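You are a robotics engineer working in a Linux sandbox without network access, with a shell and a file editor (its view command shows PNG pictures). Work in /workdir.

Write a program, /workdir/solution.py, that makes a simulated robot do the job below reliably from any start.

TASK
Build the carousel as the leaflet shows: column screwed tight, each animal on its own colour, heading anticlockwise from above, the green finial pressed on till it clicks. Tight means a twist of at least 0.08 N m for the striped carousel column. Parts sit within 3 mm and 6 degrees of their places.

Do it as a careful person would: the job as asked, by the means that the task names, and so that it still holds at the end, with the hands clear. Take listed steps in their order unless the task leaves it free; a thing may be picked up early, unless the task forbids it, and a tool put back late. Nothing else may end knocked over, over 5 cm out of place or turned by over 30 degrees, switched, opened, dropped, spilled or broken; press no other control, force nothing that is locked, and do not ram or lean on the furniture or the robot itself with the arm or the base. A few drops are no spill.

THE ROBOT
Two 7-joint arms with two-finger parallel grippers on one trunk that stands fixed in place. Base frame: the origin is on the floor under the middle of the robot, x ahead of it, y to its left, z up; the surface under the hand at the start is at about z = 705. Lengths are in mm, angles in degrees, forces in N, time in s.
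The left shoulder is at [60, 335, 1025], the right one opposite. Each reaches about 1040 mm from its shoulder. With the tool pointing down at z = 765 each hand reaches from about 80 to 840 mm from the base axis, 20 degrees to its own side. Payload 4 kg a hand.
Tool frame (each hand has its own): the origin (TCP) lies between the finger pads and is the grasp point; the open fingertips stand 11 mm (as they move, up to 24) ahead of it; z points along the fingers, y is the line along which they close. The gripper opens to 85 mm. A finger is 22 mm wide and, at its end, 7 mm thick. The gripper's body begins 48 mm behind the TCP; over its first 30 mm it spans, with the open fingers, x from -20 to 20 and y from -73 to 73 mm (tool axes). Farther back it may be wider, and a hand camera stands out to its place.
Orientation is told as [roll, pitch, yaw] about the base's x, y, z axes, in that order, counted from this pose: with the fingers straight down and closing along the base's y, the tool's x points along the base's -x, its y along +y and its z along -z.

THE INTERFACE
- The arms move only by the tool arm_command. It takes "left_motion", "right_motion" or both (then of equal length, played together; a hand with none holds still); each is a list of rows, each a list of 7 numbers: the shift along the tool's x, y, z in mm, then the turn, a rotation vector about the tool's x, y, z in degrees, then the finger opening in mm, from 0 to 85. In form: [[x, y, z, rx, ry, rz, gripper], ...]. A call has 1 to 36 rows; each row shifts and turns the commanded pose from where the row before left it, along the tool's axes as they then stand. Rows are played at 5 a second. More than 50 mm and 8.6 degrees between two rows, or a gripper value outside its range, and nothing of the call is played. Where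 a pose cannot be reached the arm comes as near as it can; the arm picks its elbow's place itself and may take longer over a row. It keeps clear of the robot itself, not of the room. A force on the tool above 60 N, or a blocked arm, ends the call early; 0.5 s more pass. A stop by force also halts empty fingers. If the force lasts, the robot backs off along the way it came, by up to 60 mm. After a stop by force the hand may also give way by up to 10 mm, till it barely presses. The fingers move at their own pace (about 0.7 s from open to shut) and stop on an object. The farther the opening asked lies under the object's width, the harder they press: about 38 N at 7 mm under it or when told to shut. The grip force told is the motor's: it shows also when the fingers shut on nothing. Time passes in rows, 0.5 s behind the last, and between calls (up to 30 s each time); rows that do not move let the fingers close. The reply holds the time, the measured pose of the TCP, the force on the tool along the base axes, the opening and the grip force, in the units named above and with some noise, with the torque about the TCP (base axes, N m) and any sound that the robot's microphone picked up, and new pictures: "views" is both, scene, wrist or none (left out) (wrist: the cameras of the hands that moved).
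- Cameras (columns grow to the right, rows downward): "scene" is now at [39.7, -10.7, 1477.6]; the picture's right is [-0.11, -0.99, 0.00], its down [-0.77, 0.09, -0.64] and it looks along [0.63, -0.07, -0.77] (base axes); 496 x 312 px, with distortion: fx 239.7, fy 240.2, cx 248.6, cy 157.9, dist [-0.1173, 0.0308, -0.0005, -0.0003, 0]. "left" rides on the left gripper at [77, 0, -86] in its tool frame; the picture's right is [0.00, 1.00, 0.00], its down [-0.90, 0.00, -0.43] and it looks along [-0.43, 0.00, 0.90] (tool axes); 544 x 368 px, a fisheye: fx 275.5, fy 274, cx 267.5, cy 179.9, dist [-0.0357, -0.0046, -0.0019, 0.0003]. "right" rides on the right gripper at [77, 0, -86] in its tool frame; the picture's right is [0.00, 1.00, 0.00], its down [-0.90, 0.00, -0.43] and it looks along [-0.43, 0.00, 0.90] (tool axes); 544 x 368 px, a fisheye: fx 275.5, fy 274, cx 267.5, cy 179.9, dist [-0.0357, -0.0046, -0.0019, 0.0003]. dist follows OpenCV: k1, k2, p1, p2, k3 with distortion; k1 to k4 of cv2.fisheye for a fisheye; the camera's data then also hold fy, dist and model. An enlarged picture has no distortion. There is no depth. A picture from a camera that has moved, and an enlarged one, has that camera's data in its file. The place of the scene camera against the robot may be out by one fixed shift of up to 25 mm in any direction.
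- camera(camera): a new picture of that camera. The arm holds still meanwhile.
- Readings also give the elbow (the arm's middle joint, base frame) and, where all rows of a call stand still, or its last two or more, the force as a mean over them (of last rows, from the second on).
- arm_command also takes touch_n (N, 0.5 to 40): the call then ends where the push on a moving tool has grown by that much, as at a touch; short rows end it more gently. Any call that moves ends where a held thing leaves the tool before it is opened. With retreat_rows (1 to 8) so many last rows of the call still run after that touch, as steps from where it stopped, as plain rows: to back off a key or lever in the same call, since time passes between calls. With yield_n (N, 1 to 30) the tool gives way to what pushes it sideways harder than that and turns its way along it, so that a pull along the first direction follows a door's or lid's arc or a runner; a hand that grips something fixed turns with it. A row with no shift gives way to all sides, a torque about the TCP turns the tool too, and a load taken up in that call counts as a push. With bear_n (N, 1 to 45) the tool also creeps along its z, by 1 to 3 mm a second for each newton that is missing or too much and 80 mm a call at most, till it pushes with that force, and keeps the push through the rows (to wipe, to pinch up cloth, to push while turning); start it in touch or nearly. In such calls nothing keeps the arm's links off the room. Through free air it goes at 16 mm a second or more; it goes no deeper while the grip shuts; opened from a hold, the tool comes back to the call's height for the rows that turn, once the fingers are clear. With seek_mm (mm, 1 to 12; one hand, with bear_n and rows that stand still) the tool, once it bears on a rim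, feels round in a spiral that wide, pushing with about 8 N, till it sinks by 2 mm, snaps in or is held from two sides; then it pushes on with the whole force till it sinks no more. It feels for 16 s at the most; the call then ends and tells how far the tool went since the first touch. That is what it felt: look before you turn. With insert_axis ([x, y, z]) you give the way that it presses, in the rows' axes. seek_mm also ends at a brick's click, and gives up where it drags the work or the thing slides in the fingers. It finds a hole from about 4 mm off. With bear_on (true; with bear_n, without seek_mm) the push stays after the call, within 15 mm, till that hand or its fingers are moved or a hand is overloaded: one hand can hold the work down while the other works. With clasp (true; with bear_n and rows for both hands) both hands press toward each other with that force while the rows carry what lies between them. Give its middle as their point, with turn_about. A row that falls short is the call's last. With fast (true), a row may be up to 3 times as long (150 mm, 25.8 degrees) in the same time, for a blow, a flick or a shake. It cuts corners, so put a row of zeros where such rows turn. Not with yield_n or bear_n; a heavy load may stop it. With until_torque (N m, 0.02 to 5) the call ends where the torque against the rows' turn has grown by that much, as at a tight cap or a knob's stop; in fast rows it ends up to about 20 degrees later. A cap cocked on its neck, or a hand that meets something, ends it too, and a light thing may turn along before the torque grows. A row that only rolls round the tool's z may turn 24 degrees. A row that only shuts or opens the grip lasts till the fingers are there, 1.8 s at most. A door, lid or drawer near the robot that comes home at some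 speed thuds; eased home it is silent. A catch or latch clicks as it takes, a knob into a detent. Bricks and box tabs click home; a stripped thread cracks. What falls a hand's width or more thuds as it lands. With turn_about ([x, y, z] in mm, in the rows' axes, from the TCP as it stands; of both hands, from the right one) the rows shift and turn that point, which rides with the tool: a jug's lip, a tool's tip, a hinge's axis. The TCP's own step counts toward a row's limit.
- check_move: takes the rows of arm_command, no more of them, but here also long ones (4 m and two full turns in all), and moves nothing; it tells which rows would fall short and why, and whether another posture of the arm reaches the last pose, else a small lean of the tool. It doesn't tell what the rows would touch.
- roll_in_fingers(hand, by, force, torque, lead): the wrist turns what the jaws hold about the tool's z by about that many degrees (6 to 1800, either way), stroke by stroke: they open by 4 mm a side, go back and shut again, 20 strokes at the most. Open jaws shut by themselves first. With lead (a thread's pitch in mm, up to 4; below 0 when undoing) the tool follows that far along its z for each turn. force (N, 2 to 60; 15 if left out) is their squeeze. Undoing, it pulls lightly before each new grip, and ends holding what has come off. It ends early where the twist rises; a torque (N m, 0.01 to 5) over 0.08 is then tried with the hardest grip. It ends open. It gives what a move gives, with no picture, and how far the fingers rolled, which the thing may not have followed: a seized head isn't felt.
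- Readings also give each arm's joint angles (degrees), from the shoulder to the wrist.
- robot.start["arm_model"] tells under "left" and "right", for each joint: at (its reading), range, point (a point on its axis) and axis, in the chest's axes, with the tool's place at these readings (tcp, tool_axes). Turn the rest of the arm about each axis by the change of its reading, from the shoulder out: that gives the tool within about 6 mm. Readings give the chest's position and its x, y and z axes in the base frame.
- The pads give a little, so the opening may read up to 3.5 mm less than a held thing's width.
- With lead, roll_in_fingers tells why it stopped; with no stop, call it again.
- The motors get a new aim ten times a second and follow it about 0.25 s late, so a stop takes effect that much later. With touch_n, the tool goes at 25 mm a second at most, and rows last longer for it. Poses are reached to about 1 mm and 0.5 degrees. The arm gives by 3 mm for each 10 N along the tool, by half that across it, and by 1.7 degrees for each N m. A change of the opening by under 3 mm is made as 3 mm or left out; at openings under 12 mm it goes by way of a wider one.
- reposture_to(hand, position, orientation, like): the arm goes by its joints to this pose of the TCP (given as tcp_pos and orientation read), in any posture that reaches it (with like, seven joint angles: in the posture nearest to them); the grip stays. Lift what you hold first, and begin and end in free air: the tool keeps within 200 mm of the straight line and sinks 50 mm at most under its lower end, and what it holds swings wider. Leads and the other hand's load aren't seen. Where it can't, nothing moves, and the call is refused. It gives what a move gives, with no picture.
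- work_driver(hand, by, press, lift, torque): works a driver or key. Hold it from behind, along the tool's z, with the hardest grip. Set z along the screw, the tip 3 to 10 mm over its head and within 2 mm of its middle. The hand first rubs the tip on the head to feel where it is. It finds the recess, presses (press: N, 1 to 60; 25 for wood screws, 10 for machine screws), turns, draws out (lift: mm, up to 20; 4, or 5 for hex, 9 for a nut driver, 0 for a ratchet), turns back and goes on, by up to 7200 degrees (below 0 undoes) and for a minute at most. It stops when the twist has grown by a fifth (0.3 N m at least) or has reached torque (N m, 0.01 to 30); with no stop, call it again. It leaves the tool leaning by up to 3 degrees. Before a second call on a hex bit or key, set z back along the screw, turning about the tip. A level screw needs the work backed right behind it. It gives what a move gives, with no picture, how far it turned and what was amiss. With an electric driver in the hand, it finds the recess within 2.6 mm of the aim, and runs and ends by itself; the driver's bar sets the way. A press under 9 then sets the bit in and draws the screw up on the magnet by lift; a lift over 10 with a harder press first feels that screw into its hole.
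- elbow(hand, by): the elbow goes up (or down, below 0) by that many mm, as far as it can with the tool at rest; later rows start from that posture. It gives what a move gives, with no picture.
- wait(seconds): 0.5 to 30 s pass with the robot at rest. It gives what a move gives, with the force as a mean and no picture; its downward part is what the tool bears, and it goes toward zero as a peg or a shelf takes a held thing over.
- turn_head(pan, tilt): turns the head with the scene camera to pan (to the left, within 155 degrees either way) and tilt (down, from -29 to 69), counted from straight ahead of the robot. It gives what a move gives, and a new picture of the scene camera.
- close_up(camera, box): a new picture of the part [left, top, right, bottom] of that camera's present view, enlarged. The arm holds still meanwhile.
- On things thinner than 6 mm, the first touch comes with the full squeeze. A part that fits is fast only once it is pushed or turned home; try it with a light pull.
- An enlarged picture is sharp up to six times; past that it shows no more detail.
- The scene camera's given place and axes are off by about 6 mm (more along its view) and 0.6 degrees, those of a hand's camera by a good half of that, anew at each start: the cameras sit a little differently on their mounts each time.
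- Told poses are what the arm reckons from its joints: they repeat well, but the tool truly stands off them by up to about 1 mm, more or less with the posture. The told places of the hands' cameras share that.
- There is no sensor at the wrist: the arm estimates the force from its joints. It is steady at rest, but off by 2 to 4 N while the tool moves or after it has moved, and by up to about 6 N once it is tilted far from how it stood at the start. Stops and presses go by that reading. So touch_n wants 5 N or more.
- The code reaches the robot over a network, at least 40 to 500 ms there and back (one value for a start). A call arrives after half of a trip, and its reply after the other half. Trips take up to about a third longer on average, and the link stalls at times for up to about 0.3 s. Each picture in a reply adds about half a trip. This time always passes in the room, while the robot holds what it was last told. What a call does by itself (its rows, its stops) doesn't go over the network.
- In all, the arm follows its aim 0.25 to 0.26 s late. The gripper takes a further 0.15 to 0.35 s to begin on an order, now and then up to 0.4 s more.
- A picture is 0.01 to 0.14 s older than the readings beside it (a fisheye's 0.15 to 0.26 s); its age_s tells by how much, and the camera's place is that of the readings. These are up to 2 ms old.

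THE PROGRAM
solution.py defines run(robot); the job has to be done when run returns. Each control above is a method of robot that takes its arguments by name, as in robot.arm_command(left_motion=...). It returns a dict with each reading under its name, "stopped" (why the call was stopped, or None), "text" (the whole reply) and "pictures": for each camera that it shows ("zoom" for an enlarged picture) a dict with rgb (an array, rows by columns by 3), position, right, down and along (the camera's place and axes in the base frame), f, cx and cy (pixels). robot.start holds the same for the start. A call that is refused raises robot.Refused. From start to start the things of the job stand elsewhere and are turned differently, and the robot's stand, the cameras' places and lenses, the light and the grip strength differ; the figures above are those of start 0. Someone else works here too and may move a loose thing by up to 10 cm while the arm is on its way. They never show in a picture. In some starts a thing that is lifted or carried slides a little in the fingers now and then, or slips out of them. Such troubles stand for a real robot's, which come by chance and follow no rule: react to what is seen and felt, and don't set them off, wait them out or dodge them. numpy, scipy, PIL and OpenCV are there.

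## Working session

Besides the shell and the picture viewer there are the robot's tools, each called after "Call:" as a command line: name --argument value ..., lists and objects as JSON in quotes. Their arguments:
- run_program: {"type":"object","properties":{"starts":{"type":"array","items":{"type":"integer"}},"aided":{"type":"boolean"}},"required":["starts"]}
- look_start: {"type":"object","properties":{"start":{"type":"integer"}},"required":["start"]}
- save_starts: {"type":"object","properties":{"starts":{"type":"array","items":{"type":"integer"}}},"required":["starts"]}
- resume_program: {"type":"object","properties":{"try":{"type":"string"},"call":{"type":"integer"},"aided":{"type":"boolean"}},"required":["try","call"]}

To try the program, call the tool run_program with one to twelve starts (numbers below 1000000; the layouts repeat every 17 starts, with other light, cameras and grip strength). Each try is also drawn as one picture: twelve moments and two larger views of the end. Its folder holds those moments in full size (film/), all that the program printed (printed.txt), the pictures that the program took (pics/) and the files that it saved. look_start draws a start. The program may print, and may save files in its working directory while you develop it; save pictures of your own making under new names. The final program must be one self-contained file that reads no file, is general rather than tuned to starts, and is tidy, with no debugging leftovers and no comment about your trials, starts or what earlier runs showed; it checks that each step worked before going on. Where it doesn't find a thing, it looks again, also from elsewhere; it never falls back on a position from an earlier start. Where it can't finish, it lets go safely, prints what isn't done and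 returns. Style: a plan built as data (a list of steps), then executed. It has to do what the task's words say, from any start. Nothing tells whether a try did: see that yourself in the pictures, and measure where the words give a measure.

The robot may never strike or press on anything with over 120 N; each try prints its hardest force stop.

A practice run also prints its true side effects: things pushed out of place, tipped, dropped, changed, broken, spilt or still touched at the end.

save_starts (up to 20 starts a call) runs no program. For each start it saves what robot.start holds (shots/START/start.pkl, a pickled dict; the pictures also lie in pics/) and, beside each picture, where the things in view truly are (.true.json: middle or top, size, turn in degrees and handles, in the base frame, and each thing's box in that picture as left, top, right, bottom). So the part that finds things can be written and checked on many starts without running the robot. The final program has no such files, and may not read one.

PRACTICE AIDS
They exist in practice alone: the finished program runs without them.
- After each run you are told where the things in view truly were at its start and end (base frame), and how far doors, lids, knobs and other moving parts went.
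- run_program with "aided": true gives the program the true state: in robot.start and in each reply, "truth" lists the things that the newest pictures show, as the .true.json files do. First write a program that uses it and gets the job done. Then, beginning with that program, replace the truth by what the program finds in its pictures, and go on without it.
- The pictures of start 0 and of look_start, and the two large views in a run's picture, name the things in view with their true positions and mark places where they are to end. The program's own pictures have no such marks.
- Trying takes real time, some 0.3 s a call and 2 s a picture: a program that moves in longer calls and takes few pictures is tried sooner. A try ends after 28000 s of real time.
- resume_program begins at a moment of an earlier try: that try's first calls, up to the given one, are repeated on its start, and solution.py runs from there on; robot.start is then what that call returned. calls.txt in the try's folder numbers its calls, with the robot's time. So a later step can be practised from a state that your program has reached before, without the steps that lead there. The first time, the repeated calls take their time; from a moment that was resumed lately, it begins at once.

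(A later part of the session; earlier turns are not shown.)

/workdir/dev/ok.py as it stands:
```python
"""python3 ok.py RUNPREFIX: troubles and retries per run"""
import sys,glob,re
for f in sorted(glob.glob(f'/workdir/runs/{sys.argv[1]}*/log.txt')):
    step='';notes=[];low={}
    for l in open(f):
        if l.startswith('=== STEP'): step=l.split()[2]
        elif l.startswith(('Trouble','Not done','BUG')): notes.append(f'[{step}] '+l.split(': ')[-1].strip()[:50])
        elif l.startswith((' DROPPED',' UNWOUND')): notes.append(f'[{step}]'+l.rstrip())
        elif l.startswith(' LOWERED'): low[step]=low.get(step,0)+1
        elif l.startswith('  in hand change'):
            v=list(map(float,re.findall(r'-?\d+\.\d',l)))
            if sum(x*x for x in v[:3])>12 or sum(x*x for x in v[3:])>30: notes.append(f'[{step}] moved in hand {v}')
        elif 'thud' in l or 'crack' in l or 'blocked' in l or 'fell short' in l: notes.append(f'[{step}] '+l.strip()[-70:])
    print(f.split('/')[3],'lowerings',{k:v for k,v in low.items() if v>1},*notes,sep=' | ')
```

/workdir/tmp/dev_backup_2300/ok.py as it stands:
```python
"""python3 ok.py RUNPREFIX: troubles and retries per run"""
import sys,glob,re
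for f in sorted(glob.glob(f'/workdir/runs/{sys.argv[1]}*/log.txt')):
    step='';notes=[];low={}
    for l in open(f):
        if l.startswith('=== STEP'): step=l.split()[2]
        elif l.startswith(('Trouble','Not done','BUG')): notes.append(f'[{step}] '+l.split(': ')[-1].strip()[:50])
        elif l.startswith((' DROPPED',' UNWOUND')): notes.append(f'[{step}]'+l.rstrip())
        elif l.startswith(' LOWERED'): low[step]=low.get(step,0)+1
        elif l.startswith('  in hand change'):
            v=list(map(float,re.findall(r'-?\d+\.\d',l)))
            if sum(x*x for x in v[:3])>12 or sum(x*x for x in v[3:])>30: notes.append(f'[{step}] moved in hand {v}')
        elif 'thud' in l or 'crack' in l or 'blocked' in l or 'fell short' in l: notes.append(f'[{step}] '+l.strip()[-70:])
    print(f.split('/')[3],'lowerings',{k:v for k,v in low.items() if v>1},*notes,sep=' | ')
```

Call:
run_program --starts '[100,101,102,103,104,105,106,107,108,109,110,111]' --aided false

```text
start 100: the program ran to its end; ended at 859 s after 529 calls; force stops 0; side effects: none; picture: runs/033_start100/film.png
truly, at the start (base frame, mm): carousel foot middle [643.0, -58.0, 741.0], turned -19.0 degrees; wooden spacer ring middle [765.0, 169.0, 717.0], turned -87.0 degrees; carousel platform middle [708.0, 317.0, 725.0], turned -67.0 degrees; carousel pole middle [613.0, -208.0, 761.0], turned -94.0 degrees; carousel pole middle [663.0, -212.0, 761.0], turned -94.0 degrees; carousel pole middle [713.0, -216.0, 761.0], turned -94.0 degrees; carousel pole middle [762.0, -220.0, 761.0], turned -94.0 degrees; carousel dog middle [589.0, 345.0, 732.0], turned -79.0 degrees; carousel duck middle [593.0, -296.0, 731.0], turned 81.0 degrees; carousel fish middle [597.0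, 231.0, 729.0], turned -99.0 degrees; carousel rabbit middle [618.0, -541.0, 727.0], turned -19.0 degrees; carousel canopy middle [706.0, -366.0, 730.0], turned -84.0 degrees; striped carousel column middle [685.0, 165.0, 765.0], turned -87.0 degrees; carousel finial middle [611.0, 154.0, 724.0], turned -87.0 degrees; wooden play tray middle [680.0, -319.0, 718.0], turned -94.0 degrees; wooden play tray middle [680.0, 265.0, 712.0], turned -87.0 degrees
truly, at the end (base frame, mm): carousel foot middle [644.0, -57.0, 741.0], turned -20.0 degrees; wooden spacer ring middle [644.0, -58.0, 731.0], turned -119.0 degrees; carousel platform middle [644.0, -58.0, 751.0], turned -148.0 degrees; carousel pole middle [632.0, -110.0, 790.0], turned -160.0 degrees; carousel pole middle [695.0, -70.0, 790.0], turned -115.0 degrees; carousel pole middle [656.0, -6.0, 790.0], turned -161.0 degrees; carousel pole middle [592.0, -45.0, 790.0], turned -73.0 degrees; carousel dog middle [633.0, -110.0, 772.0], turned -14.0 degrees; carousel duck middle [695.0, -70.0, 771.0], turned 76.0 degrees; carousel fish middle [656.0, -6.0, 769.0], turned 167.0 degrees; carousel rabbit middle [593.0, -46.0, 773.0], turned -103.0 degrees; carousel canopy middle [643.0, -58.0, 847.0], turned -58.0 degrees; striped carousel column middle [644.0, -57.0, 820.0], turned -106.0 degrees; carousel finial middle [644.0, -57.0, 880.0], turned -73.0 degrees
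truly, parts that move: top grey drawer slides from 0 (shut) to 296 (open) mm: 0 at the start, 0 to 0 on the way, 0 at the end; left birch drawer slides from 0 (shut) to 304 (open) mm: 0 at the start, 0 to 0 on the way, 0 at the end; middle birch drawer slides from 0 (shut) to 304 (open) mm: 0 at the start, 0 to 0 on the way, 0 at the end
Trouble with the rabbit on its colour: it slipped out of the fingers
The carousel is built.

start 101: the program ran to its end; ended at 888 s after 538 calls; force stops 0; side effects: none; picture: runs/033_start101/film.png
truly, at the start (base frame, mm): carousel foot middle [521.0, 33.0, 741.0], turned 94.0 degrees; wooden spacer ring middle [655.0, 246.0, 717.0], turned -98.0 degrees; carousel platform middle [627.0, 402.0, 725.0], turned -78.0 degrees; carousel pole middle [497.0, -134.0, 761.0], turned -90.0 degrees; carousel pole middle [547.0, -134.0, 761.0], turned -90.0 degrees; carousel pole middle [597.0, -134.0, 761.0], turned -90.0 degrees; carousel pole middle [647.0, -135.0, 761.0], turned -90.0 degrees; carousel dog middle [515.0, 452.0, 732.0], turned -90.0 degrees; carousel duck middle [484.0, -223.0, 731.0], turned 85.0 degrees; carousel fish middle [502.0, 339.0, 729.0], turned -110.0 degrees; carousel rabbit middle [485.0, -324.0, 733.0], turned -80.0 degrees; carousel canopy middle [620.0, -246.0, 730.0], turned -104.0 degrees; striped carousel column middle [576.0, 258.0, 765.0], turned -98.0 degrees; carousel finial middle [501.0, 260.0, 724.0], turned -98.0 degrees; wooden play tray middle [572.0, -239.0, 718.0], turned -90.0 degrees; wooden play tray middle [590.0, 357.0, 712.0], turned -98.0 degrees
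truly, at the end (base frame, mm): carousel foot middle [524.0, 33.0, 741.0], turned 73.0 degrees; wooden spacer ring middle [524.0, 32.0, 731.0], turned -54.0 degrees; carousel platform middle [524.0, 32.0, 751.0], turned -169.0 degrees; carousel pole middle [495.0, -12.0, 790.0], turned -111.0 degrees; carousel pole middle [568.0, 3.0, 790.0], turned -108.0 degrees; carousel pole middle [553.0, 76.0, 790.0], turned -60.0 degrees; carousel pole middle [480.0, 61.0, 790.0], turned -92.0 degrees; carousel dog middle [496.0, -12.0, 772.0], turned -34.0 degrees; carousel duck middle [569.0, 4.0, 771.0], turned 56.0 degrees; carousel fish middle [553.0, 76.0, 769.0], turned 147.0 degrees; carousel rabbit middle [479.0, 62.0, 773.0], turned -125.0 degrees; carousel canopy middle [524.0, 33.0, 847.0], turned -78.0 degrees; striped carousel column middle [524.0, 33.0, 820.0], turned -134.0 degrees; carousel finial middle [524.0, 33.0, 880.0], turned -56.0 degrees; wooden play tray middle [590.0, 357.0, 712.0], turned -98.0 degrees; glockenspiel mallet middle [712.0, -570.0, 713.0], turned -90.0 degrees
truly, parts that move: top grey drawer slides from 0 (shut) to 296 (open) mm: 0 at the start, 0 to 0 on the way, 0 at the end; left birch drawer slides from 0 (shut) to 304 (open) mm: 0 at the start, 0 to 0 on the way, 0 at the end; middle birch drawer slides from 0 (shut) to 304 (open) mm: 0 at the start, 0 to 0 on the way, 0 at the end
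The carousel is built.

start 102: the program ran to its end; ended at 1321 s after 626 calls; force stops 0; side effects: none; picture: runs/033_start102/film.png
truly, at the start (base frame, mm): carousel foot middle [647.0, -20.0, 741.0], turned 43.0 degrees; wooden spacer ring middle [711.0, 147.0, 717.0], turned -89.0 degrees; carousel platform middle [659.0, 296.0, 725.0], turned -69.0 degrees; carousel pole middle [563.0, -233.0, 761.0], turned -90.0 degrees; carousel pole middle [613.0, -233.0, 761.0], turned -90.0 degrees; carousel pole middle [663.0, -233.0, 761.0], turned -90.0 degrees; carousel pole middle [713.0, -233.0, 761.0], turned -90.0 degrees; carousel dog middle [541.0, 329.0, 732.0], turned -81.0 degrees; carousel duck middle [633.0, -539.0, 725.0], turned 119.0 degrees; carousel fish middle [545.0, 215.0, 729.0], turned -101.0 degrees; carousel rabbit middle [552.0, -424.0, 733.0], turned -80.0 degrees; carousel canopy middle [668.0, -383.0, 730.0], turned -80.0 degrees; striped carousel column middle [631.0, 146.0, 765.0], turned -89.0 degrees; carousel finial middle [556.0, 137.0, 724.0], turned -89.0 degrees; wooden play tray middle [638.0, -338.0, 718.0], turned -90.0 degrees; wooden play tray middle [629.0, 246.0, 712.0], turned -89.0 degrees
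truly, at the end (base frame, mm): carousel foot middle [648.0, -19.0, 741.0], turned 42.0 degrees; wooden spacer ring middle [649.0, -19.0, 731.0], turned -100.0 degrees; carousel platform middle [649.0, -19.0, 751.0], turned 178.0 degrees; carousel pole middle [610.0, -55.0, 790.0], turned 164.0 degrees; carousel pole middle [685.0, -58.0, 790.0], turned -169.0 degrees; carousel pole middle [688.0, 17.0, 790.0], turned 167.0 degrees; carousel pole middle [613.0, 20.0, 790.0], turned -72.0 degrees; carousel dog middle [611.0, -55.0, 772.0], turned -48.0 degrees; carousel duck middle [685.0, -57.0, 771.0], turned 42.0 degrees; carousel fish middle [687.0, 18.0, 769.0], turned 133.0 degrees; carousel rabbit middle [613.0, 20.0, 773.0], turned -136.0 degrees; carousel canopy middle [648.0, -19.0, 847.0], turned -92.0 degrees; striped carousel column middle [648.0, -19.0, 820.0], turned -105.0 degrees; carousel finial middle [648.0, -19.0, 880.0], turned -119.0 degrees; wooden play tray middle [638.0, -338.0, 718.0], turned -90.0 degrees
truly, parts that move: top grey drawer slides from 0 (shut) to 296 (open) mm: 0 at the start, 0 to 0 on the way, 0 at the end; left birch drawer slides from 0 (shut) to 304 (open) mm: 0 at the start, 0 to 0 on the way, 0 at the end; middle birch drawer slides from 0 (shut) to 304 (open) mm: 0 at the start, 0 to 0 on the way, 0 at the end
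Trouble with the duck on its colour: the duck is not as it was
Trouble with the duck on its colour: the duck is not where it was
Trouble with the rabbit on its colour: the rabbit can not be brought to its place in this grip
Trouble with the rabbit on its colour: the rabbit can not be brought to its place in this grip
The carousel is built.

start 103: the program ran to its end; ended at 874 s after 516 calls; force stops 0; side effects: none; picture: runs/033_start103/film.png
truly, at the start (base frame, mm): carousel foot middle [659.0, -62.0, 741.0], turned -78.0 degrees; wooden spacer ring middle [724.0, 111.0, 717.0], turned -93.0 degrees; carousel platform middle [683.0, 264.0, 725.0], turned -73.0 degrees; carousel pole middle [560.0, -245.0, 761.0], turned -90.0 degrees; carousel pole middle [610.0, -245.0, 761.0], turned -90.0 degrees; carousel pole middle [660.0, -245.0, 761.0], turned -90.0 degrees; carousel pole middle [710.0, -245.0, 761.0], turned -90.0 degrees; carousel dog middle [567.0, 304.0, 732.0], turned -85.0 degrees; carousel duck middle [530.0, -305.0, 731.0], turned -149.0 degrees; carousel fish middle [564.0, 190.0, 729.0], turned -105.0 degrees; carousel rabbit middle [533.0, -393.0, 734.0], turned -14.0 degrees; carousel canopy middle [665.0, -395.0, 730.0], turned -80.0 degrees; striped carousel column middle [644.0, 116.0, 765.0], turned -93.0 degrees; carousel finial middle [569.0, 112.0, 724.0], turned -93.0 degrees; wooden play tray middle [635.0, -350.0, 718.0], turned -90.0 degrees; wooden play tray middle [650.0, 215.0, 712.0], turned -93.0 degrees
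truly, at the end (base frame, mm): carousel foot middle [661.0, -62.0, 741.0], turned -79.0 degrees; wooden spacer ring middle [661.0, -62.0, 731.0], turned 179.0 degrees; carousel platform middle [662.0, -62.0, 751.0], turned -149.0 degrees; carousel pole middle [649.0, -113.0, 790.0], turned -165.0 degrees; carousel pole middle [713.0, -74.0, 790.0], turned -134.0 degrees; carousel pole middle [674.0, -10.0, 790.0], turned -167.0 degrees; carousel pole middle [610.0, -49.0, 790.0], turned -69.0 degrees; carousel dog middle [650.0, -113.0, 772.0], turned -14.0 degrees; carousel duck middle [713.0, -73.0, 771.0], turned 75.0 degrees; carousel fish middle [674.0, -10.0, 769.0], turned 167.0 degrees; carousel rabbit middle [610.0, -49.0, 773.0], turned -105.0 degrees; carousel canopy middle [661.0, -61.0, 847.0], turned -59.0 degrees; striped carousel column middle [661.0, -62.0, 820.0], turned -110.0 degrees; carousel finial middle [661.0, -62.0, 880.0], turned -120.0 degrees; wooden play tray middle [635.0, -350.0, 718.0], turned -90.0 degrees
truly, parts that move: top grey drawer slides from 0 (shut) to 296 (open) mm: 0 at the start, 0 to 0 on the way, 0 at the end; left birch drawer slides from 0 (shut) to 304 (open) mm: 0 at the start, 0 to 0 on the way, 0 at the end; middle birch drawer slides from 0 (shut) to 304 (open) mm: 0 at the start, 0 to 0 on the way, 0 at the end
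The carousel is built.

start 104: the program ran to its end; ended at 915 s after 586 calls; force stops 0; side effects: none; picture: runs/033_start104/film.png
truly, at the start (base frame, mm): carousel foot middle [541.0, -106.0, 741.0], turned -87.0 degrees; wooden spacer ring middle [652.0, 69.0, 717.0], turned -97.0 degrees; carousel platform middle [622.0, 224.0, 725.0], turned -77.0 degrees; carousel pole middle [490.0, -289.0, 761.0], turned -83.0 degrees; carousel pole middle [540.0, -283.0, 761.0], turned -83.0 degrees; carousel pole middle [589.0, -277.0, 761.0], turned -83.0 degrees; carousel pole middle [639.0, -271.0, 761.0], turned -83.0 degrees; carousel dog middle [509.0, 273.0, 732.0], turned -89.0 degrees; carousel duck middle [488.0, -379.0, 731.0], turned 92.0 degrees; carousel fish middle [497.0, 160.0, 729.0], turned -109.0 degrees; carousel rabbit middle [502.0, -479.0, 733.0], turned -73.0 degrees; carousel canopy middle [612.0, -425.0, 730.0], turned -73.0 degrees; striped carousel column middle [573.0, 79.0, 765.0], turned -97.0 degrees; carousel finial middle [497.0, 81.0, 724.0], turned -97.0 degrees; wooden play tray middle [586.0, 178.0, 712.0], turned -97.0 degrees; wooden play tray middle [577.0, -384.0, 718.0], turned -83.0 degrees
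truly, at the end (base frame, mm): carousel foot middle [541.0, -108.0, 741.0], turned -88.0 degrees; wooden spacer ring middle [541.0, -109.0, 731.0], turned -127.0 degrees; carousel platform middle [541.0, -109.0, 751.0], turned 150.0 degrees; carousel pole middle [490.0, -122.0, 790.0], turned 155.0 degrees; carousel pole middle [555.0, -160.0, 790.0], turned -178.0 degrees; carousel pole middle [593.0, -95.0, 790.0], turned -121.0 degrees; carousel pole middle [528.0, -57.0, 790.0], turned -41.0 degrees; carousel dog middle [491.0, -124.0, 772.0], turned -75.0 degrees; carousel duck middle [556.0, -160.0, 771.0], turned 15.0 degrees; carousel fish middle [593.0, -95.0, 769.0], turned 104.0 degrees; carousel rabbit middle [528.0, -58.0, 773.0], turned -165.0 degrees; carousel canopy middle [542.0, -109.0, 847.0], turned -30.0 degrees; striped carousel column middle [541.0, -108.0, 820.0], turned -114.0 degrees; carousel finial middle [541.0, -108.0, 880.0], turned -131.0 degrees; wooden play tray middle [577.0, -384.0, 718.0], turned -83.0 degrees; middle birch drawer middle [581.0, -528.0, 591.0], slid to 0.0 (shut 0.0, open 304.0)
truly, parts that move: top grey drawer slides from 0 (shut) to 296 (open) mm: 0 at the start, 0 to 0 on the way, 0 at the end; middle birch drawer slides from 0 (shut) to 304 (open) mm: 0 at the start, 0 to 0 on the way, 0 at the end; left birch drawer slides from 0 (shut) to 304 (open) mm: 0 at the start, 0 to 0 on the way, 0 at the end
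The carousel is built.

start 105: the program ran to its end; ended at 947 s after 512 calls; force stops 0; side effects: none; picture: runs/033_start105/film.png
truly, at the start (base frame, mm): carousel foot middle [671.0, 55.0, 741.0], turned 112.0 degrees; wooden spacer ring middle [718.0, 281.0, 717.0], turned -85.0 degrees; carousel platform middle [654.0, 426.0, 725.0], turned -65.0 degrees; carousel pole middle [560.0, -145.0, 761.0], turned -90.0 degrees; carousel pole middle [610.0, -145.0, 761.0], turned -90.0 degrees; carousel pole middle [660.0, -145.0, 761.0], turned -90.0 degrees; carousel pole middle [710.0, -145.0, 761.0], turned -90.0 degrees; carousel dog middle [533.0, 449.0, 732.0], turned -77.0 degrees; carousel duck middle [547.0, -234.0, 731.0], turned 85.0 degrees; carousel fish middle [547.0, 336.0, 729.0], turned -97.0 degrees; carousel rabbit middle [536.0, -321.0, 733.0], turned 154.0 degrees; carousel canopy middle [661.0, -284.0, 730.0], turned 175.0 degrees; striped carousel column middle [638.0, 274.0, 765.0], turned -85.0 degrees; carousel finial middle [564.0, 259.0, 724.0], turned -85.0 degrees; wooden play tray middle [629.0, 373.0, 712.0], turned -85.0 degrees; wooden play tray middle [635.0, -250.0, 718.0], turned -90.0 degrees
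truly, at the end (base frame, mm): carousel foot middle [672.0, 54.0, 741.0], turned 111.0 degrees; wooden spacer ring middle [672.0, 54.0, 731.0], turned -78.0 degrees; carousel platform middle [673.0, 54.0, 751.0], turned -132.0 degrees; carousel pole middle [675.0, 2.0, 790.0], turned -96.0 degrees; carousel pole middle [725.0, 57.0, 790.0], turned -88.0 degrees; carousel pole middle [670.0, 107.0, 790.0], turned -132.0 degrees; carousel pole middle [620.0, 51.0, 790.0], turned -82.0 degrees; carousel dog middle [676.0, 2.0, 772.0], turned 5.0 degrees; carousel duck middle [725.0, 58.0, 771.0], turned 93.0 degrees; carousel fish middle [670.0, 107.0, 769.0], turned -176.0 degrees; carousel rabbit middle [620.0, 51.0, 773.0], turned -87.0 degrees; carousel canopy middle [673.0, 54.0, 847.0], turned -132.0 degrees; striped carousel column middle [672.0, 54.0, 820.0], turned -99.0 degrees; carousel finial middle [672.0, 54.0, 880.0], turned -61.0 degrees; wooden play tray middle [629.0, 373.0, 712.0], turned -85.0 degrees
truly, parts that move: top grey drawer slides from 0 (shut) to 296 (open) mm: 0 at the start, 0 to 0 on the way, 0 at the end; left birch drawer slides from 0 (shut) to 304 (open) mm: 0 at the start, 0 to 0 on the way, 0 at the end; middle birch drawer slides from 0 (shut) to 304 (open) mm: 0 at the start, 0 to 0 on the way, 0 at the end
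The carousel is built.

start 106: the program ran to its end; ended at 1053 s after 608 calls; force stops 0; side effects: none; picture: runs/033_start106/film.png
truly, at the start (base frame, mm): carousel foot middle [731.0, -154.0, 741.0], turned -91.0 degrees; wooden spacer ring middle [806.0, 37.0, 717.0], turned -95.0 degrees; carousel platform middle [770.0, 191.0, 725.0], turned -75.0 degrees; carousel pole middle [662.0, -337.0, 761.0], turned -88.0 degrees; carousel pole middle [712.0, -336.0, 761.0], turned -88.0 degrees; carousel pole middle [762.0, -334.0, 761.0], turned -88.0 degrees; carousel pole middle [812.0, -333.0, 761.0], turned -88.0 degrees; carousel dog middle [656.0, 237.0, 732.0], turned -87.0 degrees; carousel duck middle [652.0, -426.0, 731.0], turned 87.0 degrees; carousel fish middle [648.0, 123.0, 729.0], turned -107.0 degrees; carousel rabbit middle [656.0, -528.0, 733.0], turned -78.0 degrees; carousel canopy middle [771.0, -484.0, 730.0], turned -78.0 degrees; striped carousel column middle [726.0, 45.0, 765.0], turned -95.0 degrees; carousel finial middle [651.0, 44.0, 724.0], turned -95.0 degrees; wooden play tray middle [736.0, 145.0, 712.0], turned -95.0 degrees; wooden play tray middle [740.0, -440.0, 718.0], turned -88.0 degrees
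truly, at the end (base frame, mm): carousel foot middle [733.0, -154.0, 741.0], turned -92.0 degrees; wooden spacer ring middle [732.0, -153.0, 731.0], turned -157.0 degrees; carousel platform middle [733.0, -153.0, 751.0], turned -25.0 degrees; carousel pole middle [782.0, -135.0, 790.0], turned -26.0 degrees; carousel pole middle [714.0, -104.0, 790.0], turned -173.0 degrees; carousel pole middle [683.0, -172.0, 790.0], turned -13.0 degrees; carousel pole middle [751.0, -203.0, 790.0], turned 86.0 degrees; carousel dog middle [782.0, -134.0, 772.0], turned 110.0 degrees; carousel duck middle [714.0, -104.0, 771.0], turned -159.0 degrees; carousel fish middle [683.0, -171.0, 769.0], turned -69.0 degrees; carousel rabbit middle [751.0, -203.0, 773.0], turned 21.0 degrees; carousel canopy middle [732.0, -154.0, 847.0], turned -24.0 degrees; striped carousel column middle [733.0, -154.0, 820.0], turned -111.0 degrees; carousel finial middle [733.0, -154.0, 880.0], turned -131.0 degrees
truly, parts that move: top grey drawer slides from 0 (shut) to 296 (open) mm: 0 at the start, 0 to 0 on the way, 0 at the end; left birch drawer slides from 0 (shut) to 304 (open) mm: 0 at the start, 0 to 0 on the way, 0 at the end; middle birch drawer slides from 0 (shut) to 304 (open) mm: 0 at the start, 0 to 0 on the way, 0 at the end
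Trouble with the ring on the axle: the ring can not be brought to its place in this grip
Trouble with the ring on the axle: the ring can not be brought to its place in this grip
Trouble with the canopy on the poles: it slipped out of the fingers
The carousel is built.

start 107: the program ran to its end; ended at 1037 s after 526 calls; force stops 0; side effects: none; picture: runs/033_start107/film.png
truly, at the start (base frame, mm): carousel foot middle [638.0, -105.0, 741.0], turned 91.0 degrees; wooden spacer ring middle [723.0, 110.0, 717.0], turned -95.0 degrees; carousel platform middle [687.0, 265.0, 725.0], turned -75.0 degrees; carousel pole middle [561.0, -291.0, 761.0], turned -91.0 degrees; carousel pole middle [611.0, -292.0, 761.0], turned -91.0 degrees; carousel pole middle [661.0, -293.0, 761.0], turned -91.0 degrees; carousel pole middle [711.0, -294.0, 761.0], turned -91.0 degrees; carousel dog middle [573.0, 309.0, 732.0], turned -87.0 degrees; carousel duck middle [630.0, -327.0, 731.0], turned -166.0 degrees; carousel fish middle [565.0, 196.0, 729.0], turned -107.0 degrees; carousel rabbit middle [585.0, -565.0, 731.0], turned -157.0 degrees; carousel canopy middle [663.0, -443.0, 730.0], turned -81.0 degrees; striped carousel column middle [643.0, 118.0, 765.0], turned -95.0 degrees; carousel finial middle [568.0, 117.0, 724.0], turned -95.0 degrees; wooden play tray middle [634.0, -398.0, 718.0], turned -91.0 degrees; wooden play tray middle [652.0, 218.0, 712.0], turned -95.0 degrees
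truly, at the end (base frame, mm): carousel foot middle [643.0, -104.0, 741.0], turned 90.0 degrees; wooden spacer ring middle [644.0, -104.0, 731.0], turned -69.0 degrees; carousel platform middle [644.0, -104.0, 751.0], turned -136.0 degrees; carousel pole middle [643.0, -157.0, 790.0], turned -75.0 degrees; carousel pole middle [697.0, -104.0, 790.0], turned -80.0 degrees; carousel pole middle [644.0, -51.0, 790.0], turned -134.0 degrees; carousel pole middle [591.0, -103.0, 790.0], turned -166.0 degrees; carousel dog middle [644.0, -157.0, 772.0], turned -1.0 degrees; carousel duck middle [697.0, -104.0, 771.0], turned 88.0 degrees; carousel fish middle [644.0, -51.0, 769.0], turned 180.0 degrees; carousel rabbit middle [591.0, -103.0, 773.0], turned -91.0 degrees; carousel canopy middle [643.0, -103.0, 847.0], turned -46.0 degrees; striped carousel column middle [643.0, -104.0, 820.0], turned -111.0 degrees; carousel finial middle [643.0, -104.0, 880.0], turned -120.0 degrees; wooden play tray middle [634.0, -398.0, 718.0], turned -91.0 degrees
truly, parts that move: top grey drawer slides from 0 (shut) to 296 (open) mm: 0 at the start, 0 to 0 on the way, 0 at the end; left birch drawer slides from 0 (shut) to 304 (open) mm: 0 at the start, 0 to 0 on the way, 0 at the end; middle birch drawer slides from 0 (shut) to 304 (open) mm: 0 at the start, 0 to 0 on the way, 0 at the end
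The carousel is built.

start 108: the program ran to its end; ended at 792 s after 492 calls; force stops 0; side effects: none; picture: runs/033_start108/film.png
truly, at the start (base frame, mm): carousel foot middle [613.0, -22.0, 741.0], turned 78.0 degrees; wooden spacer ring middle [762.0, 149.0, 717.0], turned -88.0 degrees; carousel platform middle [707.0, 297.0, 725.0], turned -68.0 degrees; carousel pole middle [611.0, -207.0, 761.0], turned -95.0 degrees; carousel pole middle [661.0, -211.0, 761.0], turned -95.0 degrees; carousel pole middle [711.0, -215.0, 761.0], turned -95.0 degrees; carousel pole middle [760.0, -219.0, 761.0], turned -95.0 degrees; carousel dog middle [588.0, 327.0, 732.0], turned -80.0 degrees; carousel duck middle [591.0, -295.0, 731.0], turned 80.0 degrees; carousel fish middle [595.0, 213.0, 729.0], turned -100.0 degrees; carousel rabbit middle [585.0, -396.0, 733.0], turned -85.0 degrees; carousel canopy middle [704.0, -365.0, 730.0], turned -85.0 degrees; striped carousel column middle [682.0, 146.0, 765.0], turned -88.0 degrees; carousel finial middle [608.0, 135.0, 724.0], turned -88.0 degrees; wooden play tray middle [677.0, -318.0, 718.0], turned -95.0 degrees; wooden play tray middle [678.0, 246.0, 712.0], turned -88.0 degrees
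truly, at the end (base frame, mm): carousel foot middle [614.0, -22.0, 741.0], turned 77.0 degrees; wooden spacer ring middle [615.0, -22.0, 731.0], turned -108.0 degrees; carousel platform middle [615.0, -22.0, 751.0], turned -151.0 degrees; carousel pole middle [600.0, -73.0, 790.0], turned -165.0 degrees; carousel pole middle [666.0, -36.0, 790.0], turned -133.0 degrees; carousel pole middle [629.0, 29.0, 790.0], turned -80.0 degrees; carousel pole middle [563.0, -8.0, 790.0], turned -167.0 degrees; carousel dog middle [601.0, -73.0, 772.0], turned -16.0 degrees; carousel duck middle [666.0, -36.0, 771.0], turned 74.0 degrees; carousel fish middle [628.0, 30.0, 769.0], turned 165.0 degrees; carousel rabbit middle [563.0, -8.0, 773.0], turned -105.0 degrees; carousel canopy middle [614.0, -22.0, 847.0], turned -60.0 degrees; striped carousel column middle [614.0, -22.0, 820.0], turned -104.0 degrees; carousel finial middle [614.0, -22.0, 880.0], turned -58.0 degrees
truly, parts that move: top grey drawer slides from 0 (shut) to 296 (open) mm: 0 at the start, 0 to 0 on the way, 0 at the end; left birch drawer slides from 0 (shut) to 304 (open) mm: 0 at the start, 0 to 0 on the way, 0 at the end; middle birch drawer slides from 0 (shut) to 304 (open) mm: 0 at the start, 0 to 0 on the way, 0 at the end
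The carousel is built.

start 109: the program ran to its end; ended at 1099 s after 582 calls; force stops 0; side effects: none; picture: runs/033_start109/film.png
truly, at the start (base frame, mm): carousel foot middle [707.0, -78.0, 741.0], turned 124.0 degrees; wooden spacer ring middle [806.0, 93.0, 717.0], turned -94.0 degrees; carousel platform middle [767.0, 246.0, 725.0], turned -74.0 degrees; carousel pole middle [639.0, -281.0, 761.0], turned -86.0 degrees; carousel pole middle [689.0, -277.0, 761.0], turned -86.0 degrees; carousel pole middle [738.0, -273.0, 761.0], turned -86.0 degrees; carousel pole middle [788.0, -269.0, 761.0], turned -86.0 degrees; carousel dog middle [652.0, 288.0, 732.0], turned -86.0 degrees; carousel duck middle [633.0, -371.0, 731.0], turned 89.0 degrees; carousel fish middle [647.0, 174.0, 729.0], turned -106.0 degrees; carousel rabbit middle [700.0, -578.0, 727.0], turned 119.0 degrees; carousel canopy middle [755.0, -422.0, 730.0], turned -76.0 degrees; striped carousel column middle [726.0, 98.0, 765.0], turned -94.0 degrees; carousel finial middle [651.0, 96.0, 724.0], turned -94.0 degrees; wooden play tray middle [722.0, -380.0, 718.0], turned -86.0 degrees; wooden play tray middle [734.0, 198.0, 712.0], turned -94.0 degrees
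truly, at the end (base frame, mm): carousel foot middle [707.0, -77.0, 741.0], turned 123.0 degrees; wooden spacer ring middle [707.0, -77.0, 731.0], turned -177.0 degrees; carousel platform middle [707.0, -77.0, 751.0], turned -18.0 degrees; carousel pole middle [754.0, -53.0, 790.0], turned -21.0 degrees; carousel pole middle [683.0, -30.0, 790.0], turned -143.0 degrees; carousel pole middle [659.0, -101.0, 790.0], turned -22.0 degrees; carousel pole middle [730.0, -125.0, 790.0], turned -97.0 degrees; carousel dog middle [753.0, -52.0, 772.0], turned 117.0 degrees; carousel duck middle [682.0, -30.0, 771.0], turned -154.0 degrees; carousel fish middle [659.0, -101.0, 769.0], turned -64.0 degrees; carousel rabbit middle [731.0, -124.0, 773.0], turned 25.0 degrees; carousel canopy middle [707.0, -77.0, 847.0], turned -19.0 degrees; striped carousel column middle [707.0, -77.0, 820.0], turned -110.0 degrees; carousel finial middle [707.0, -77.0, 880.0], turned -129.0 degrees
truly, parts that move: top grey drawer slides from 0 (shut) to 296 (open) mm: 0 at the start, 0 to 0 on the way, 0 at the end; left birch drawer slides from 0 (shut) to 304 (open) mm: 0 at the start, 0 to 0 on the way, 0 at the end; middle birch drawer slides from 0 (shut) to 304 (open) mm: 0 at the start, 0 to 0 on the way, 0 at the end
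Trouble with the column on the stud: the column can not be brought to its place in this grip
Trouble with the column on the stud: the column can not be brought to its place in this grip
The carousel is built.

start 110: the program ran to its end; ended at 1013 s after 534 calls; force stops 0; side effects: none; picture: runs/033_start110/film.png
truly, at the start (base frame, mm): carousel foot middle [610.0, 27.0, 741.0], turned 51.0 degrees; wooden spacer ring middle [693.0, 236.0, 717.0], turned -94.0 degrees; carousel platform middle [654.0, 389.0, 725.0], turned -74.0 degrees; carousel pole middle [560.0, -145.0, 761.0], turned -90.0 degrees; carousel pole middle [610.0, -145.0, 761.0], turned -90.0 degrees; carousel pole middle [660.0, -145.0, 761.0], turned -90.0 degrees; carousel pole middle [710.0, -145.0, 761.0], turned -90.0 degrees; carousel dog middle [539.0, 432.0, 732.0], turned -86.0 degrees; carousel duck middle [535.0, -355.0, 731.0], turned 41.0 degrees; carousel fish middle [533.0, 318.0, 729.0], turned -106.0 degrees; carousel rabbit middle [547.0, -445.0, 715.0], turned 148.0 degrees; carousel canopy middle [685.0, -294.0, 730.0], turned -103.0 degrees; striped carousel column middle [613.0, 242.0, 765.0], turned -94.0 degrees; carousel finial middle [538.0, 239.0, 724.0], turned -94.0 degrees; wooden play tray middle [620.0, 341.0, 712.0], turned -94.0 degrees; wooden play tray middle [635.0, -250.0, 718.0], turned -90.0 degrees
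truly, at the end (base frame, mm): carousel foot middle [611.0, 26.0, 741.0], turned 51.0 degrees; wooden spacer ring middle [612.0, 26.0, 731.0], turned -160.0 degrees; carousel platform middle [612.0, 26.0, 751.0], turned -159.0 degrees; carousel pole middle [590.0, -22.0, 790.0], turned -118.0 degrees; carousel pole middle [660.0, 4.0, 790.0], turned -131.0 degrees; carousel pole middle [634.0, 75.0, 790.0], turned -83.0 degrees; carousel pole middle [563.0, 48.0, 790.0], turned -127.0 degrees; carousel dog middle [591.0, -22.0, 772.0], turned -25.0 degrees; carousel duck middle [660.0, 5.0, 771.0], turned 65.0 degrees; carousel fish middle [633.0, 75.0, 769.0], turned 156.0 degrees; carousel rabbit middle [563.0, 48.0, 773.0], turned -114.0 degrees; carousel canopy middle [611.0, 26.0, 847.0], turned -70.0 degrees; striped carousel column middle [611.0, 26.0, 820.0], turned -110.0 degrees; carousel finial middle [611.0, 26.0, 880.0], turned -74.0 degrees; wooden play tray middle [620.0, 341.0, 712.0], turned -94.0 degrees
truly, parts that move: top grey drawer slides from 0 (shut) to 296 (open) mm: 0 at the start, 0 to 0 on the way, 0 at the end; left birch drawer slides from 0 (shut) to 304 (open) mm: 0 at the start, 0 to 0 on the way, 0 at the end; middle birch drawer slides from 0 (shut) to 304 (open) mm: 0 at the start, 0 to 0 on the way, 0 at the end
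The carousel is built.

start 111: the program ran to its end; ended at 931 s after 554 calls; force stops 0; side effects: none; picture: runs/033_start111/film.png
truly, at the start (base frame, mm): carousel foot middle [632.0, -57.0, 741.0], turned 178.0 degrees; wooden spacer ring middle [716.0, 115.0, 717.0], turned -93.0 degrees; carousel platform middle [674.0, 268.0, 725.0], turned -73.0 degrees; carousel pole middle [560.0, -245.0, 761.0], turned -90.0 degrees; carousel pole middle [610.0, -245.0, 761.0], turned -90.0 degrees; carousel pole middle [660.0, -245.0, 761.0], turned -90.0 degrees; carousel pole middle [710.0, -245.0, 761.0], turned -90.0 degrees; carousel dog middle [558.0, 308.0, 732.0], turned -85.0 degrees; carousel duck middle [547.0, -334.0, 731.0], turned 85.0 degrees; carousel fish middle [555.0, 194.0, 729.0], turned -105.0 degrees; carousel rabbit middle [549.0, -435.0, 733.0], turned -80.0 degrees; carousel canopy middle [665.0, -395.0, 730.0], turned -80.0 degrees; striped carousel column middle [636.0, 120.0, 765.0], turned -93.0 degrees; carousel finial middle [560.0, 116.0, 724.0], turned -93.0 degrees; wooden play tray middle [635.0, -350.0, 718.0], turned -90.0 degrees; wooden play tray middle [641.0, 220.0, 712.0], turned -93.0 degrees
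truly, at the end (base frame, mm): carousel foot middle [634.0, -56.0, 741.0], turned 176.0 degrees; wooden spacer ring middle [634.0, -56.0, 731.0], turned -179.0 degrees; carousel platform middle [634.0, -56.0, 751.0], turned -137.0 degrees; carousel pole middle [632.0, -109.0, 790.0], turned -151.0 degrees; carousel pole middle [687.0, -59.0, 790.0], turned -106.0 degrees; carousel pole middle [637.0, -3.0, 790.0], turned -57.0 degrees; carousel pole middle [582.0, -54.0, 790.0], turned -80.0 degrees; carousel dog middle [633.0, -109.0, 772.0], turned -3.0 degrees; carousel duck middle [688.0, -58.0, 771.0], turned 85.0 degrees; carousel fish middle [636.0, -3.0, 769.0], turned 178.0 degrees; carousel rabbit middle [582.0, -55.0, 773.0], turned -92.0 degrees; carousel canopy middle [635.0, -56.0, 847.0], turned -47.0 degrees; striped carousel column middle [634.0, -56.0, 820.0], turned -110.0 degrees; carousel finial middle [634.0, -56.0, 880.0], turned 158.0 degrees; wooden play tray middle [635.0, -350.0, 718.0], turned -90.0 degrees
truly, parts that move: top grey drawer slides from 0 (shut) to 296 (open) mm: 0 at the start, 0 to 0 on the way, 0 at the end; left birch drawer slides from 0 (shut) to 304 (open) mm: 0 at the start, 0 to 0 on the way, 0 at the end; middle birch drawer slides from 0 (shut) to 304 (open) mm: 0 at the start, 0 to 0 on the way, 0 at the end
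Trouble with the finial on the spindle: the finial does not sit right
The carousel is built.
```

```bash
cd /workdir/dev && ls ../runs/033_start100 | grep -v "^[sf][0-9]\|^state" ; python3 ok.py 033 | cut -c1-520
```

```text
calls.txt
film
film.png
log.txt
pics
printed.txt
solution.py
033_start100 | lowerings | {} | [14] it slipped out of the fingers
033_start101 | lowerings | {'3': 4, '24': 2} | [3] moved in hand [-1.4, 1.8, 0.8, 10.7, 12.5, 0.7]
033_start102 | lowerings | {'14': 3} | [12] the duck is not as it was | [12] the duck is not where it was | [14] moved in hand [5.0, 9.3, 14.3, 9.4, -30.0, 11.9] | [14] the rabbit can not be brought to its place in this | [14] the rabbit can not be brought to its place in this
033_start103 | lowerings | {'5': 2}
033_start104 | lowerings | {'24': 2}
033_start105 | lowerings | {}
033_start106 | lowerings | {'13': 2} | [3] the ring can not be brought to its place in this g | [3] the ring can not be brought to its place in this g | [13] moved in hand [0.1, 1.4, 4.2, 3.7, -2.1, -0.2] | [23] it slipped out of the fingers
033_start107 | lowerings | {'3': 4, '8': 2, '24': 2} | [8] moved in hand [-9.4, -2.4, 1.8, -2.5, 10.3, 0.2] | [8] moved in hand [9.5, 2.3, 0.1, 2.4, -10.3, -0.1] | [8] moved in hand [9.1, 2.8, 0.7, 2.7, -10.1, -0.0]
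033_start108 | lowerings | {'24': 2}
033_start109 | lowerings | {'3': 2} | [5] the column can not be brought to its place in this | [5] the column can not be brought to its place in this
033_start110 | lowerings | {} | [5] moved in hand [-0.5, 1.3, -11.1, 0.9, 0.1, 0.1] | [11] moved in hand [-2.4, -2.7, -1.2, -2.8, 1.9, -1.8]
033_start111 | lowerings | {'4': 2, '14': 2, '24': 6} | [14] moved in hand [4.5, 0.9, 4.4, 3.8, -8.6, -2.3] | [24] moved in hand [-7.6, -3.9, -0.7, -10.3, 19.9, -0.6] | [24] moved in hand [5.6, 3.0, 3.3, 10.3, -19.9, 0.5] | [24] moved in hand [-10.9, -5.3, 2.5, -19.2, 38.4, -1.9] | [24] 630.3,-62.2,895.7) y-120 l43 F(0,-1,1) M-0.09 o33.2 q12,72 heard: thud | [24] the finial does not sit right
```

View /workdir/runs/033_start106/film.png

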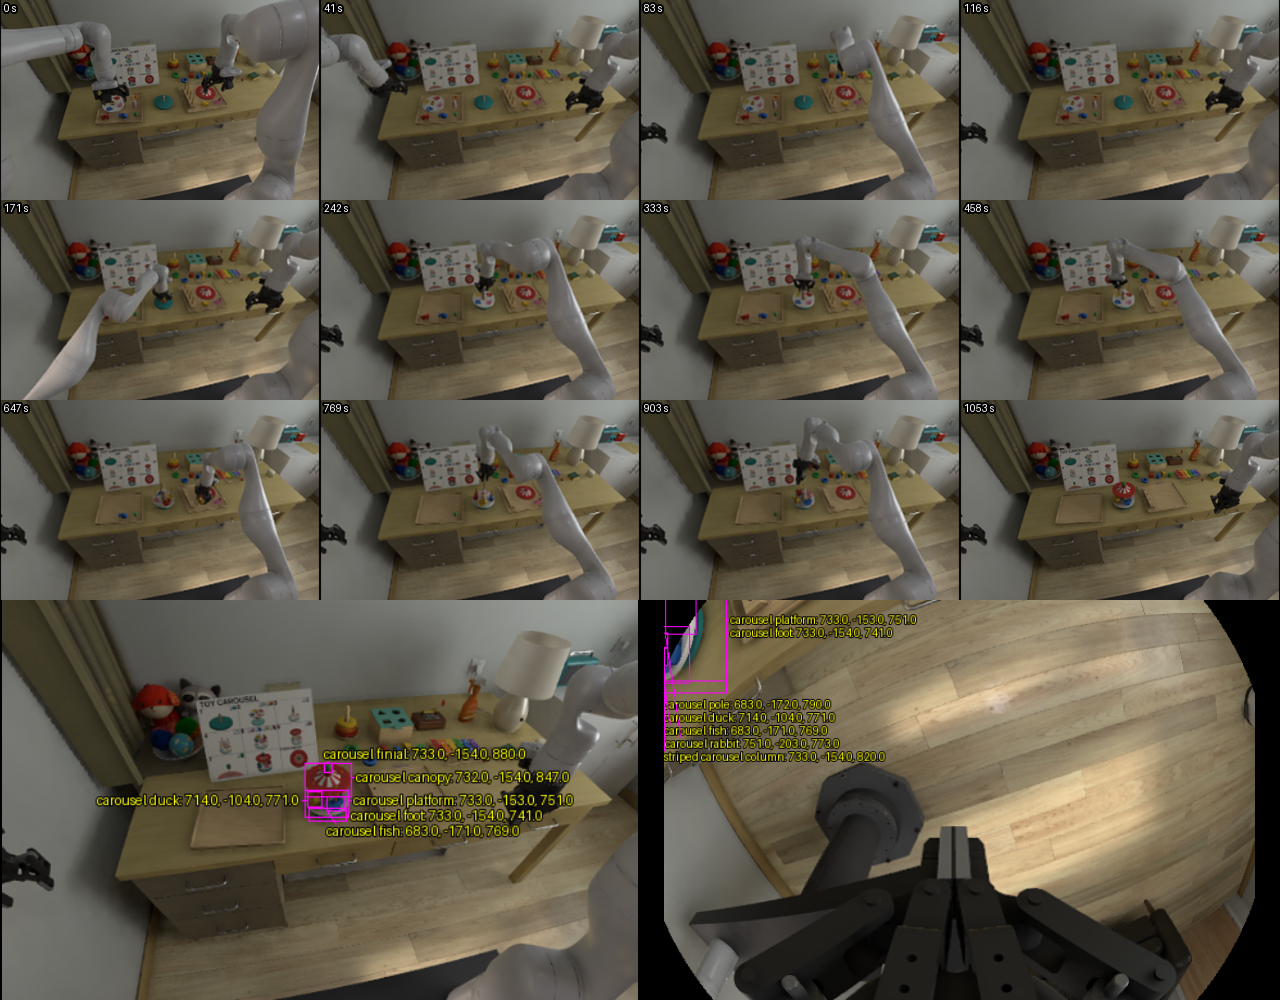

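```bash
cd /workdir/runs && stepl(){ awk -v s="$2" '/^=== STEP/{on=($3==s)} on' $1/log.txt; }; echo "#### 111/24"; stepl 033_start111 24 | grep -v "canopy seated" | cut -c1-135 | head -70
```

```text
#### 111/24
=== STEP 24 the finial on the spindle call 470 t 769 cpu 103
 MOVE finial right cost 22 width 23+13 y-120 l0 y-152 l0 turn 0 cpu 104
   #471 t774 r 13 (567.4,125.4,818.2) y-120 l1 F(0,-1,1) M-0.04 o36.0 q74,19
 FIT finial measured [175] (561.5,115.5,711.0) y-0.4 t(0.3,-0.3) 0.97 144  
 MOVE finial right cost 22 width 23+13 y-120 l0 y-152 l0 turn 0 cpu 105
   #473 t777 r 8 (561.7,115.1,769.7) y-121 l0 F(-0,-2,1) M-0.01 o36.0 q66,20
 FIT finial hover [176] (561.2,115.4,711.1) y-0.3 t(0.3,-0.3) 0.91 158  
   #475 t780 r 6 (560.5,114.5,738.8) y-120 l0 F(0,-0,-0) M0.03 o36.0 q63,21 touch_n=9
   #476 t781 r 1 (560.6,114.6,739.0) y-120 l0 F(0,-0,0) M0.03 o22.8 q63,21
   #477 t782 r 3 (560.5,114.9,774.1) y-120 l0 F(0,-1,1) M0.06 o22.8 q66,20
   #478 t786 r 13 (626.0,-62.0,1024.7) y-152 l0 F(0,-2,1) M-0.06 o22.8 q96,6
 FIT finial held [178] (626.9,-61.8,996.3) y-31.8 t(0.3,0.2) 0.94 125  
  in hand change (0.1,-0.2,-0.5) (0.1,0.2,0.0)
   #481 t790 r 9 (635.2,-56.0,924.9) y-152 l0 F(1,-1,0) M-0.09 o22.8 q80,8
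 FIT finial held [179] (636.3,-56.1,896.9) y-31.8 t(0.0,-0.1) 0.84 114  
  in hand change (0.1,-0.3,0.4) (-0.1,-0.1,-0.0)
   #483 t793 r 5 (636.3,-55.5,902.8) y-152 l0 F(0,-1,7) M0.04 o22.8 q77,8 touch_n=7
 LOWERED finial height 6.3 [1.   0.36]
   #484 t794 r 1 (635.8,-55.5,918.7) y-152 l0 F(-0,-1,-1) M-0.07 o22.8 q80,7
   #485 t796 r 9 (627.0,-60.1,1025.8) y-151 l0 F(1,-2,1) M0.05 o22.8 q96,6
 FIT finial held [181] (627.8,-60.0,998.0) y-31.8 t(0.2,0.2) 0.92 123  
  in hand change (-0.2,0.2,0.2) (0.2,0.2,0.0)
   #488 t800 r 9 (636.8,-56.8,924.6) y-152 l1 F(1,0,-0) M-0.03 o22.8 q80,7
 FIT finial held [182] (637.7,-56.9,896.7) y-31.8 t(-0.3,-0.2) 0.84 114  
  in hand change (0.0,-0.1,-0.1) (-0.3,-0.1,-0.0)
   #490 t803 r 5 (637.1,-55.1,902.2) y-151 l1 F(-0,-1,0) M0.06 o22.4 q77,7 touch_n=7 stopped in row 4 (right hand): the force on the to
 LOWERED finial height 5.8 [0.19 0.79]
   #491 t805 r 9 (637.1,-55.6,900.4) y-152 l0 F(-0,-0,4) M-0.01 o22.4 q76,7 touch_n=14
 LOWERED finial height 4.0 [0.24 0.6 ]
   #492 t806 r 1 (636.4,-56.5,920.3) y-152 l0 F(0,0,-1) M0.05 o22.4 q80,7
   #493 t809 r 9 (627.2,-60.0,1026.3) y-152 l0 F(1,-0,1) M-0.1 o22.4 q96,6
 FIT finial held [184] (620.5,-64.0,997.7) y-32.5 t(-10.5,20.0) 0.86 78  
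  in hand change (-7.6,-3.9,-0.7) (-10.3,19.9,-0.6)
   #496 t813 r 9 (632.1,-57.1,926.2) y-151 l23 F(2,-1,-1) M0.03 o22.4 q40,21
 FIT finial held [185] (641.3,-52.5,900.1) y-31.3 t(10.7,-19.9) 0.71 90  
  in hand change (5.6,3.0,3.3) (10.3,-19.9,0.5)
   #498 t816 r 9 (635.6,-55.0,925.3) y-152 l0 F(2,-0,1) M-0.03 o22.4 q80,8
 FIT finial held [186] (624.4,-60.8,899.7) y-33.9 t(-18.5,38.6) 0.9 71  
  in hand change (-10.9,-5.3,2.5) (-19.2,38.4,-1.9)
   #500 t820 r 13 (630.7,-62.7,924.6) y-120 l43 F(2,-2,-0) M0.16 o22.4 q17,70
   #501 t822 r 5 (631.3,-62.1,897.6) y-120 l43 F(2,0,2) M-0.07 o22.4 q12,72 touch_n=7
 LOWERED finial height 1.8 [0.81 0.41]
   #502 t824 r 1 (630.3,-62.2,895.7) y-120 l43 F(0,-1,1) M-0.09 o33.2 q12,72 heard: thud
   #503 t825 r 2 (628.6,-61.5,931.5) y-120 l43 F(2,-2,1) M0.13 o33.2 q17,70
 FIT finial seated [188] (638.9,-53.6,866.5) y-91.9 t(0.0,0.0) 0.0 0  
   #506 t828 r 8 (606.2,-103.4,955.5) y-119 l43 F(2,-2,0) M0.1 o33.2 q21,72
 FIT finial seated [190] (638.9,-53.7,866.5) y-91.9 t(0.0,0.0) 0.0 0  
   #509 t832 r 12 (622.0,-79.9,987.7) y-120 l0 F(2,-1,0) M-0.08 o33.2 q86,33
 FIT finial seated [192] (633.2,-58.6,866.5) y-91.9 t(0.0,0.0) 0.0 0  
   #512 t838 r 18 (645.3,-61.1,973.2) y150 l0 F(0,-1,0) M0.02 o33.2 q90,-52
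 FIT finial seated [194] (636.1,-53.0,866.5) y-91.9 t(0.0,0.0) 0.0 0  
Trouble with the finial on the spindle: the finial does not sit right
   #515 t842 r 11 (633.2,-61.1,1031.1) y180 l22 F(1,-1,1) M-0.01 o85.2 q58,-30
 SPOTS finial 195 (777,-63) 0.62
 FIT finial spotted [196] (776.4,-63.1,713.9) y-153.2 t(36.6,-72.3) 0.97 181  
 MOVE finial right cost 136 width 23+13 y-156 l16 y103 l75 turn 0 cpu 122
   #518 t857 r 11 (757.4,-69.8,847.6) y180 l15 F(0,-2,1) M-0.01 o85.2 q60,-22
 FIT finial measured [197] (774.9,-63.5,713.9) y-153.5 t(36.2,-72.6) 1.0 156  
   #520 t862 r 16 (696.2,-185.0,813.6) y-120 l30 F(1,-1,0) M0.02 o85.2 q33,61
 FIT finial measured [197, 198] (775.4,-63.9,714.6) y-154.1 t(35.5,-73.1) 0.86 301  
 MOVE finial right cost 135 width 23+13 y-157 l16 y103 l75 turn 0 cpu 135
   #522 t878 r 15 (760.0,-85.7,765.3) y-157 l16 F(1,-0,-1) M-0.01 o36.0 q75,11
 FIT finial hover [199] (774.9,-64.1,714.6) y-153.2 t(36.7,-72.5) 0.82 153  
   #524 t880 r 5 (756.2,-79.1,739.7) y-157 l16 F(1,-1,1) M0.09 o36.0 q74,12 touch_n=9
   #525 t882 r 1 (756.2,-79.1,739.8) y-156 l16 F(1,-1,-1) M0.11 o22.4 q74,12
   #526 t883 r 3 (756.1,-79.6,773.7) y-156 l16 F(1,0,-1) M-0.05 o22.4 q79,11
   #527 t889 r 27 (605.7,-37.9,1022.6) y-30 l15 F(0,-1,0) M0.06 o22.4 q82,105
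 FIT finial held [201] (595.5,-31.1,990.4) y-16.1 t(31.6,51.0) 0.81 108  
  in hand change (0.5,0.5,0.3) (0.3,-0.2,-1.1)
   #530 t894 r 14 (620.1,-39.8,923.3) y-45 l75 F(1,-1,1) M-0.05 o22.4 q86,52
```

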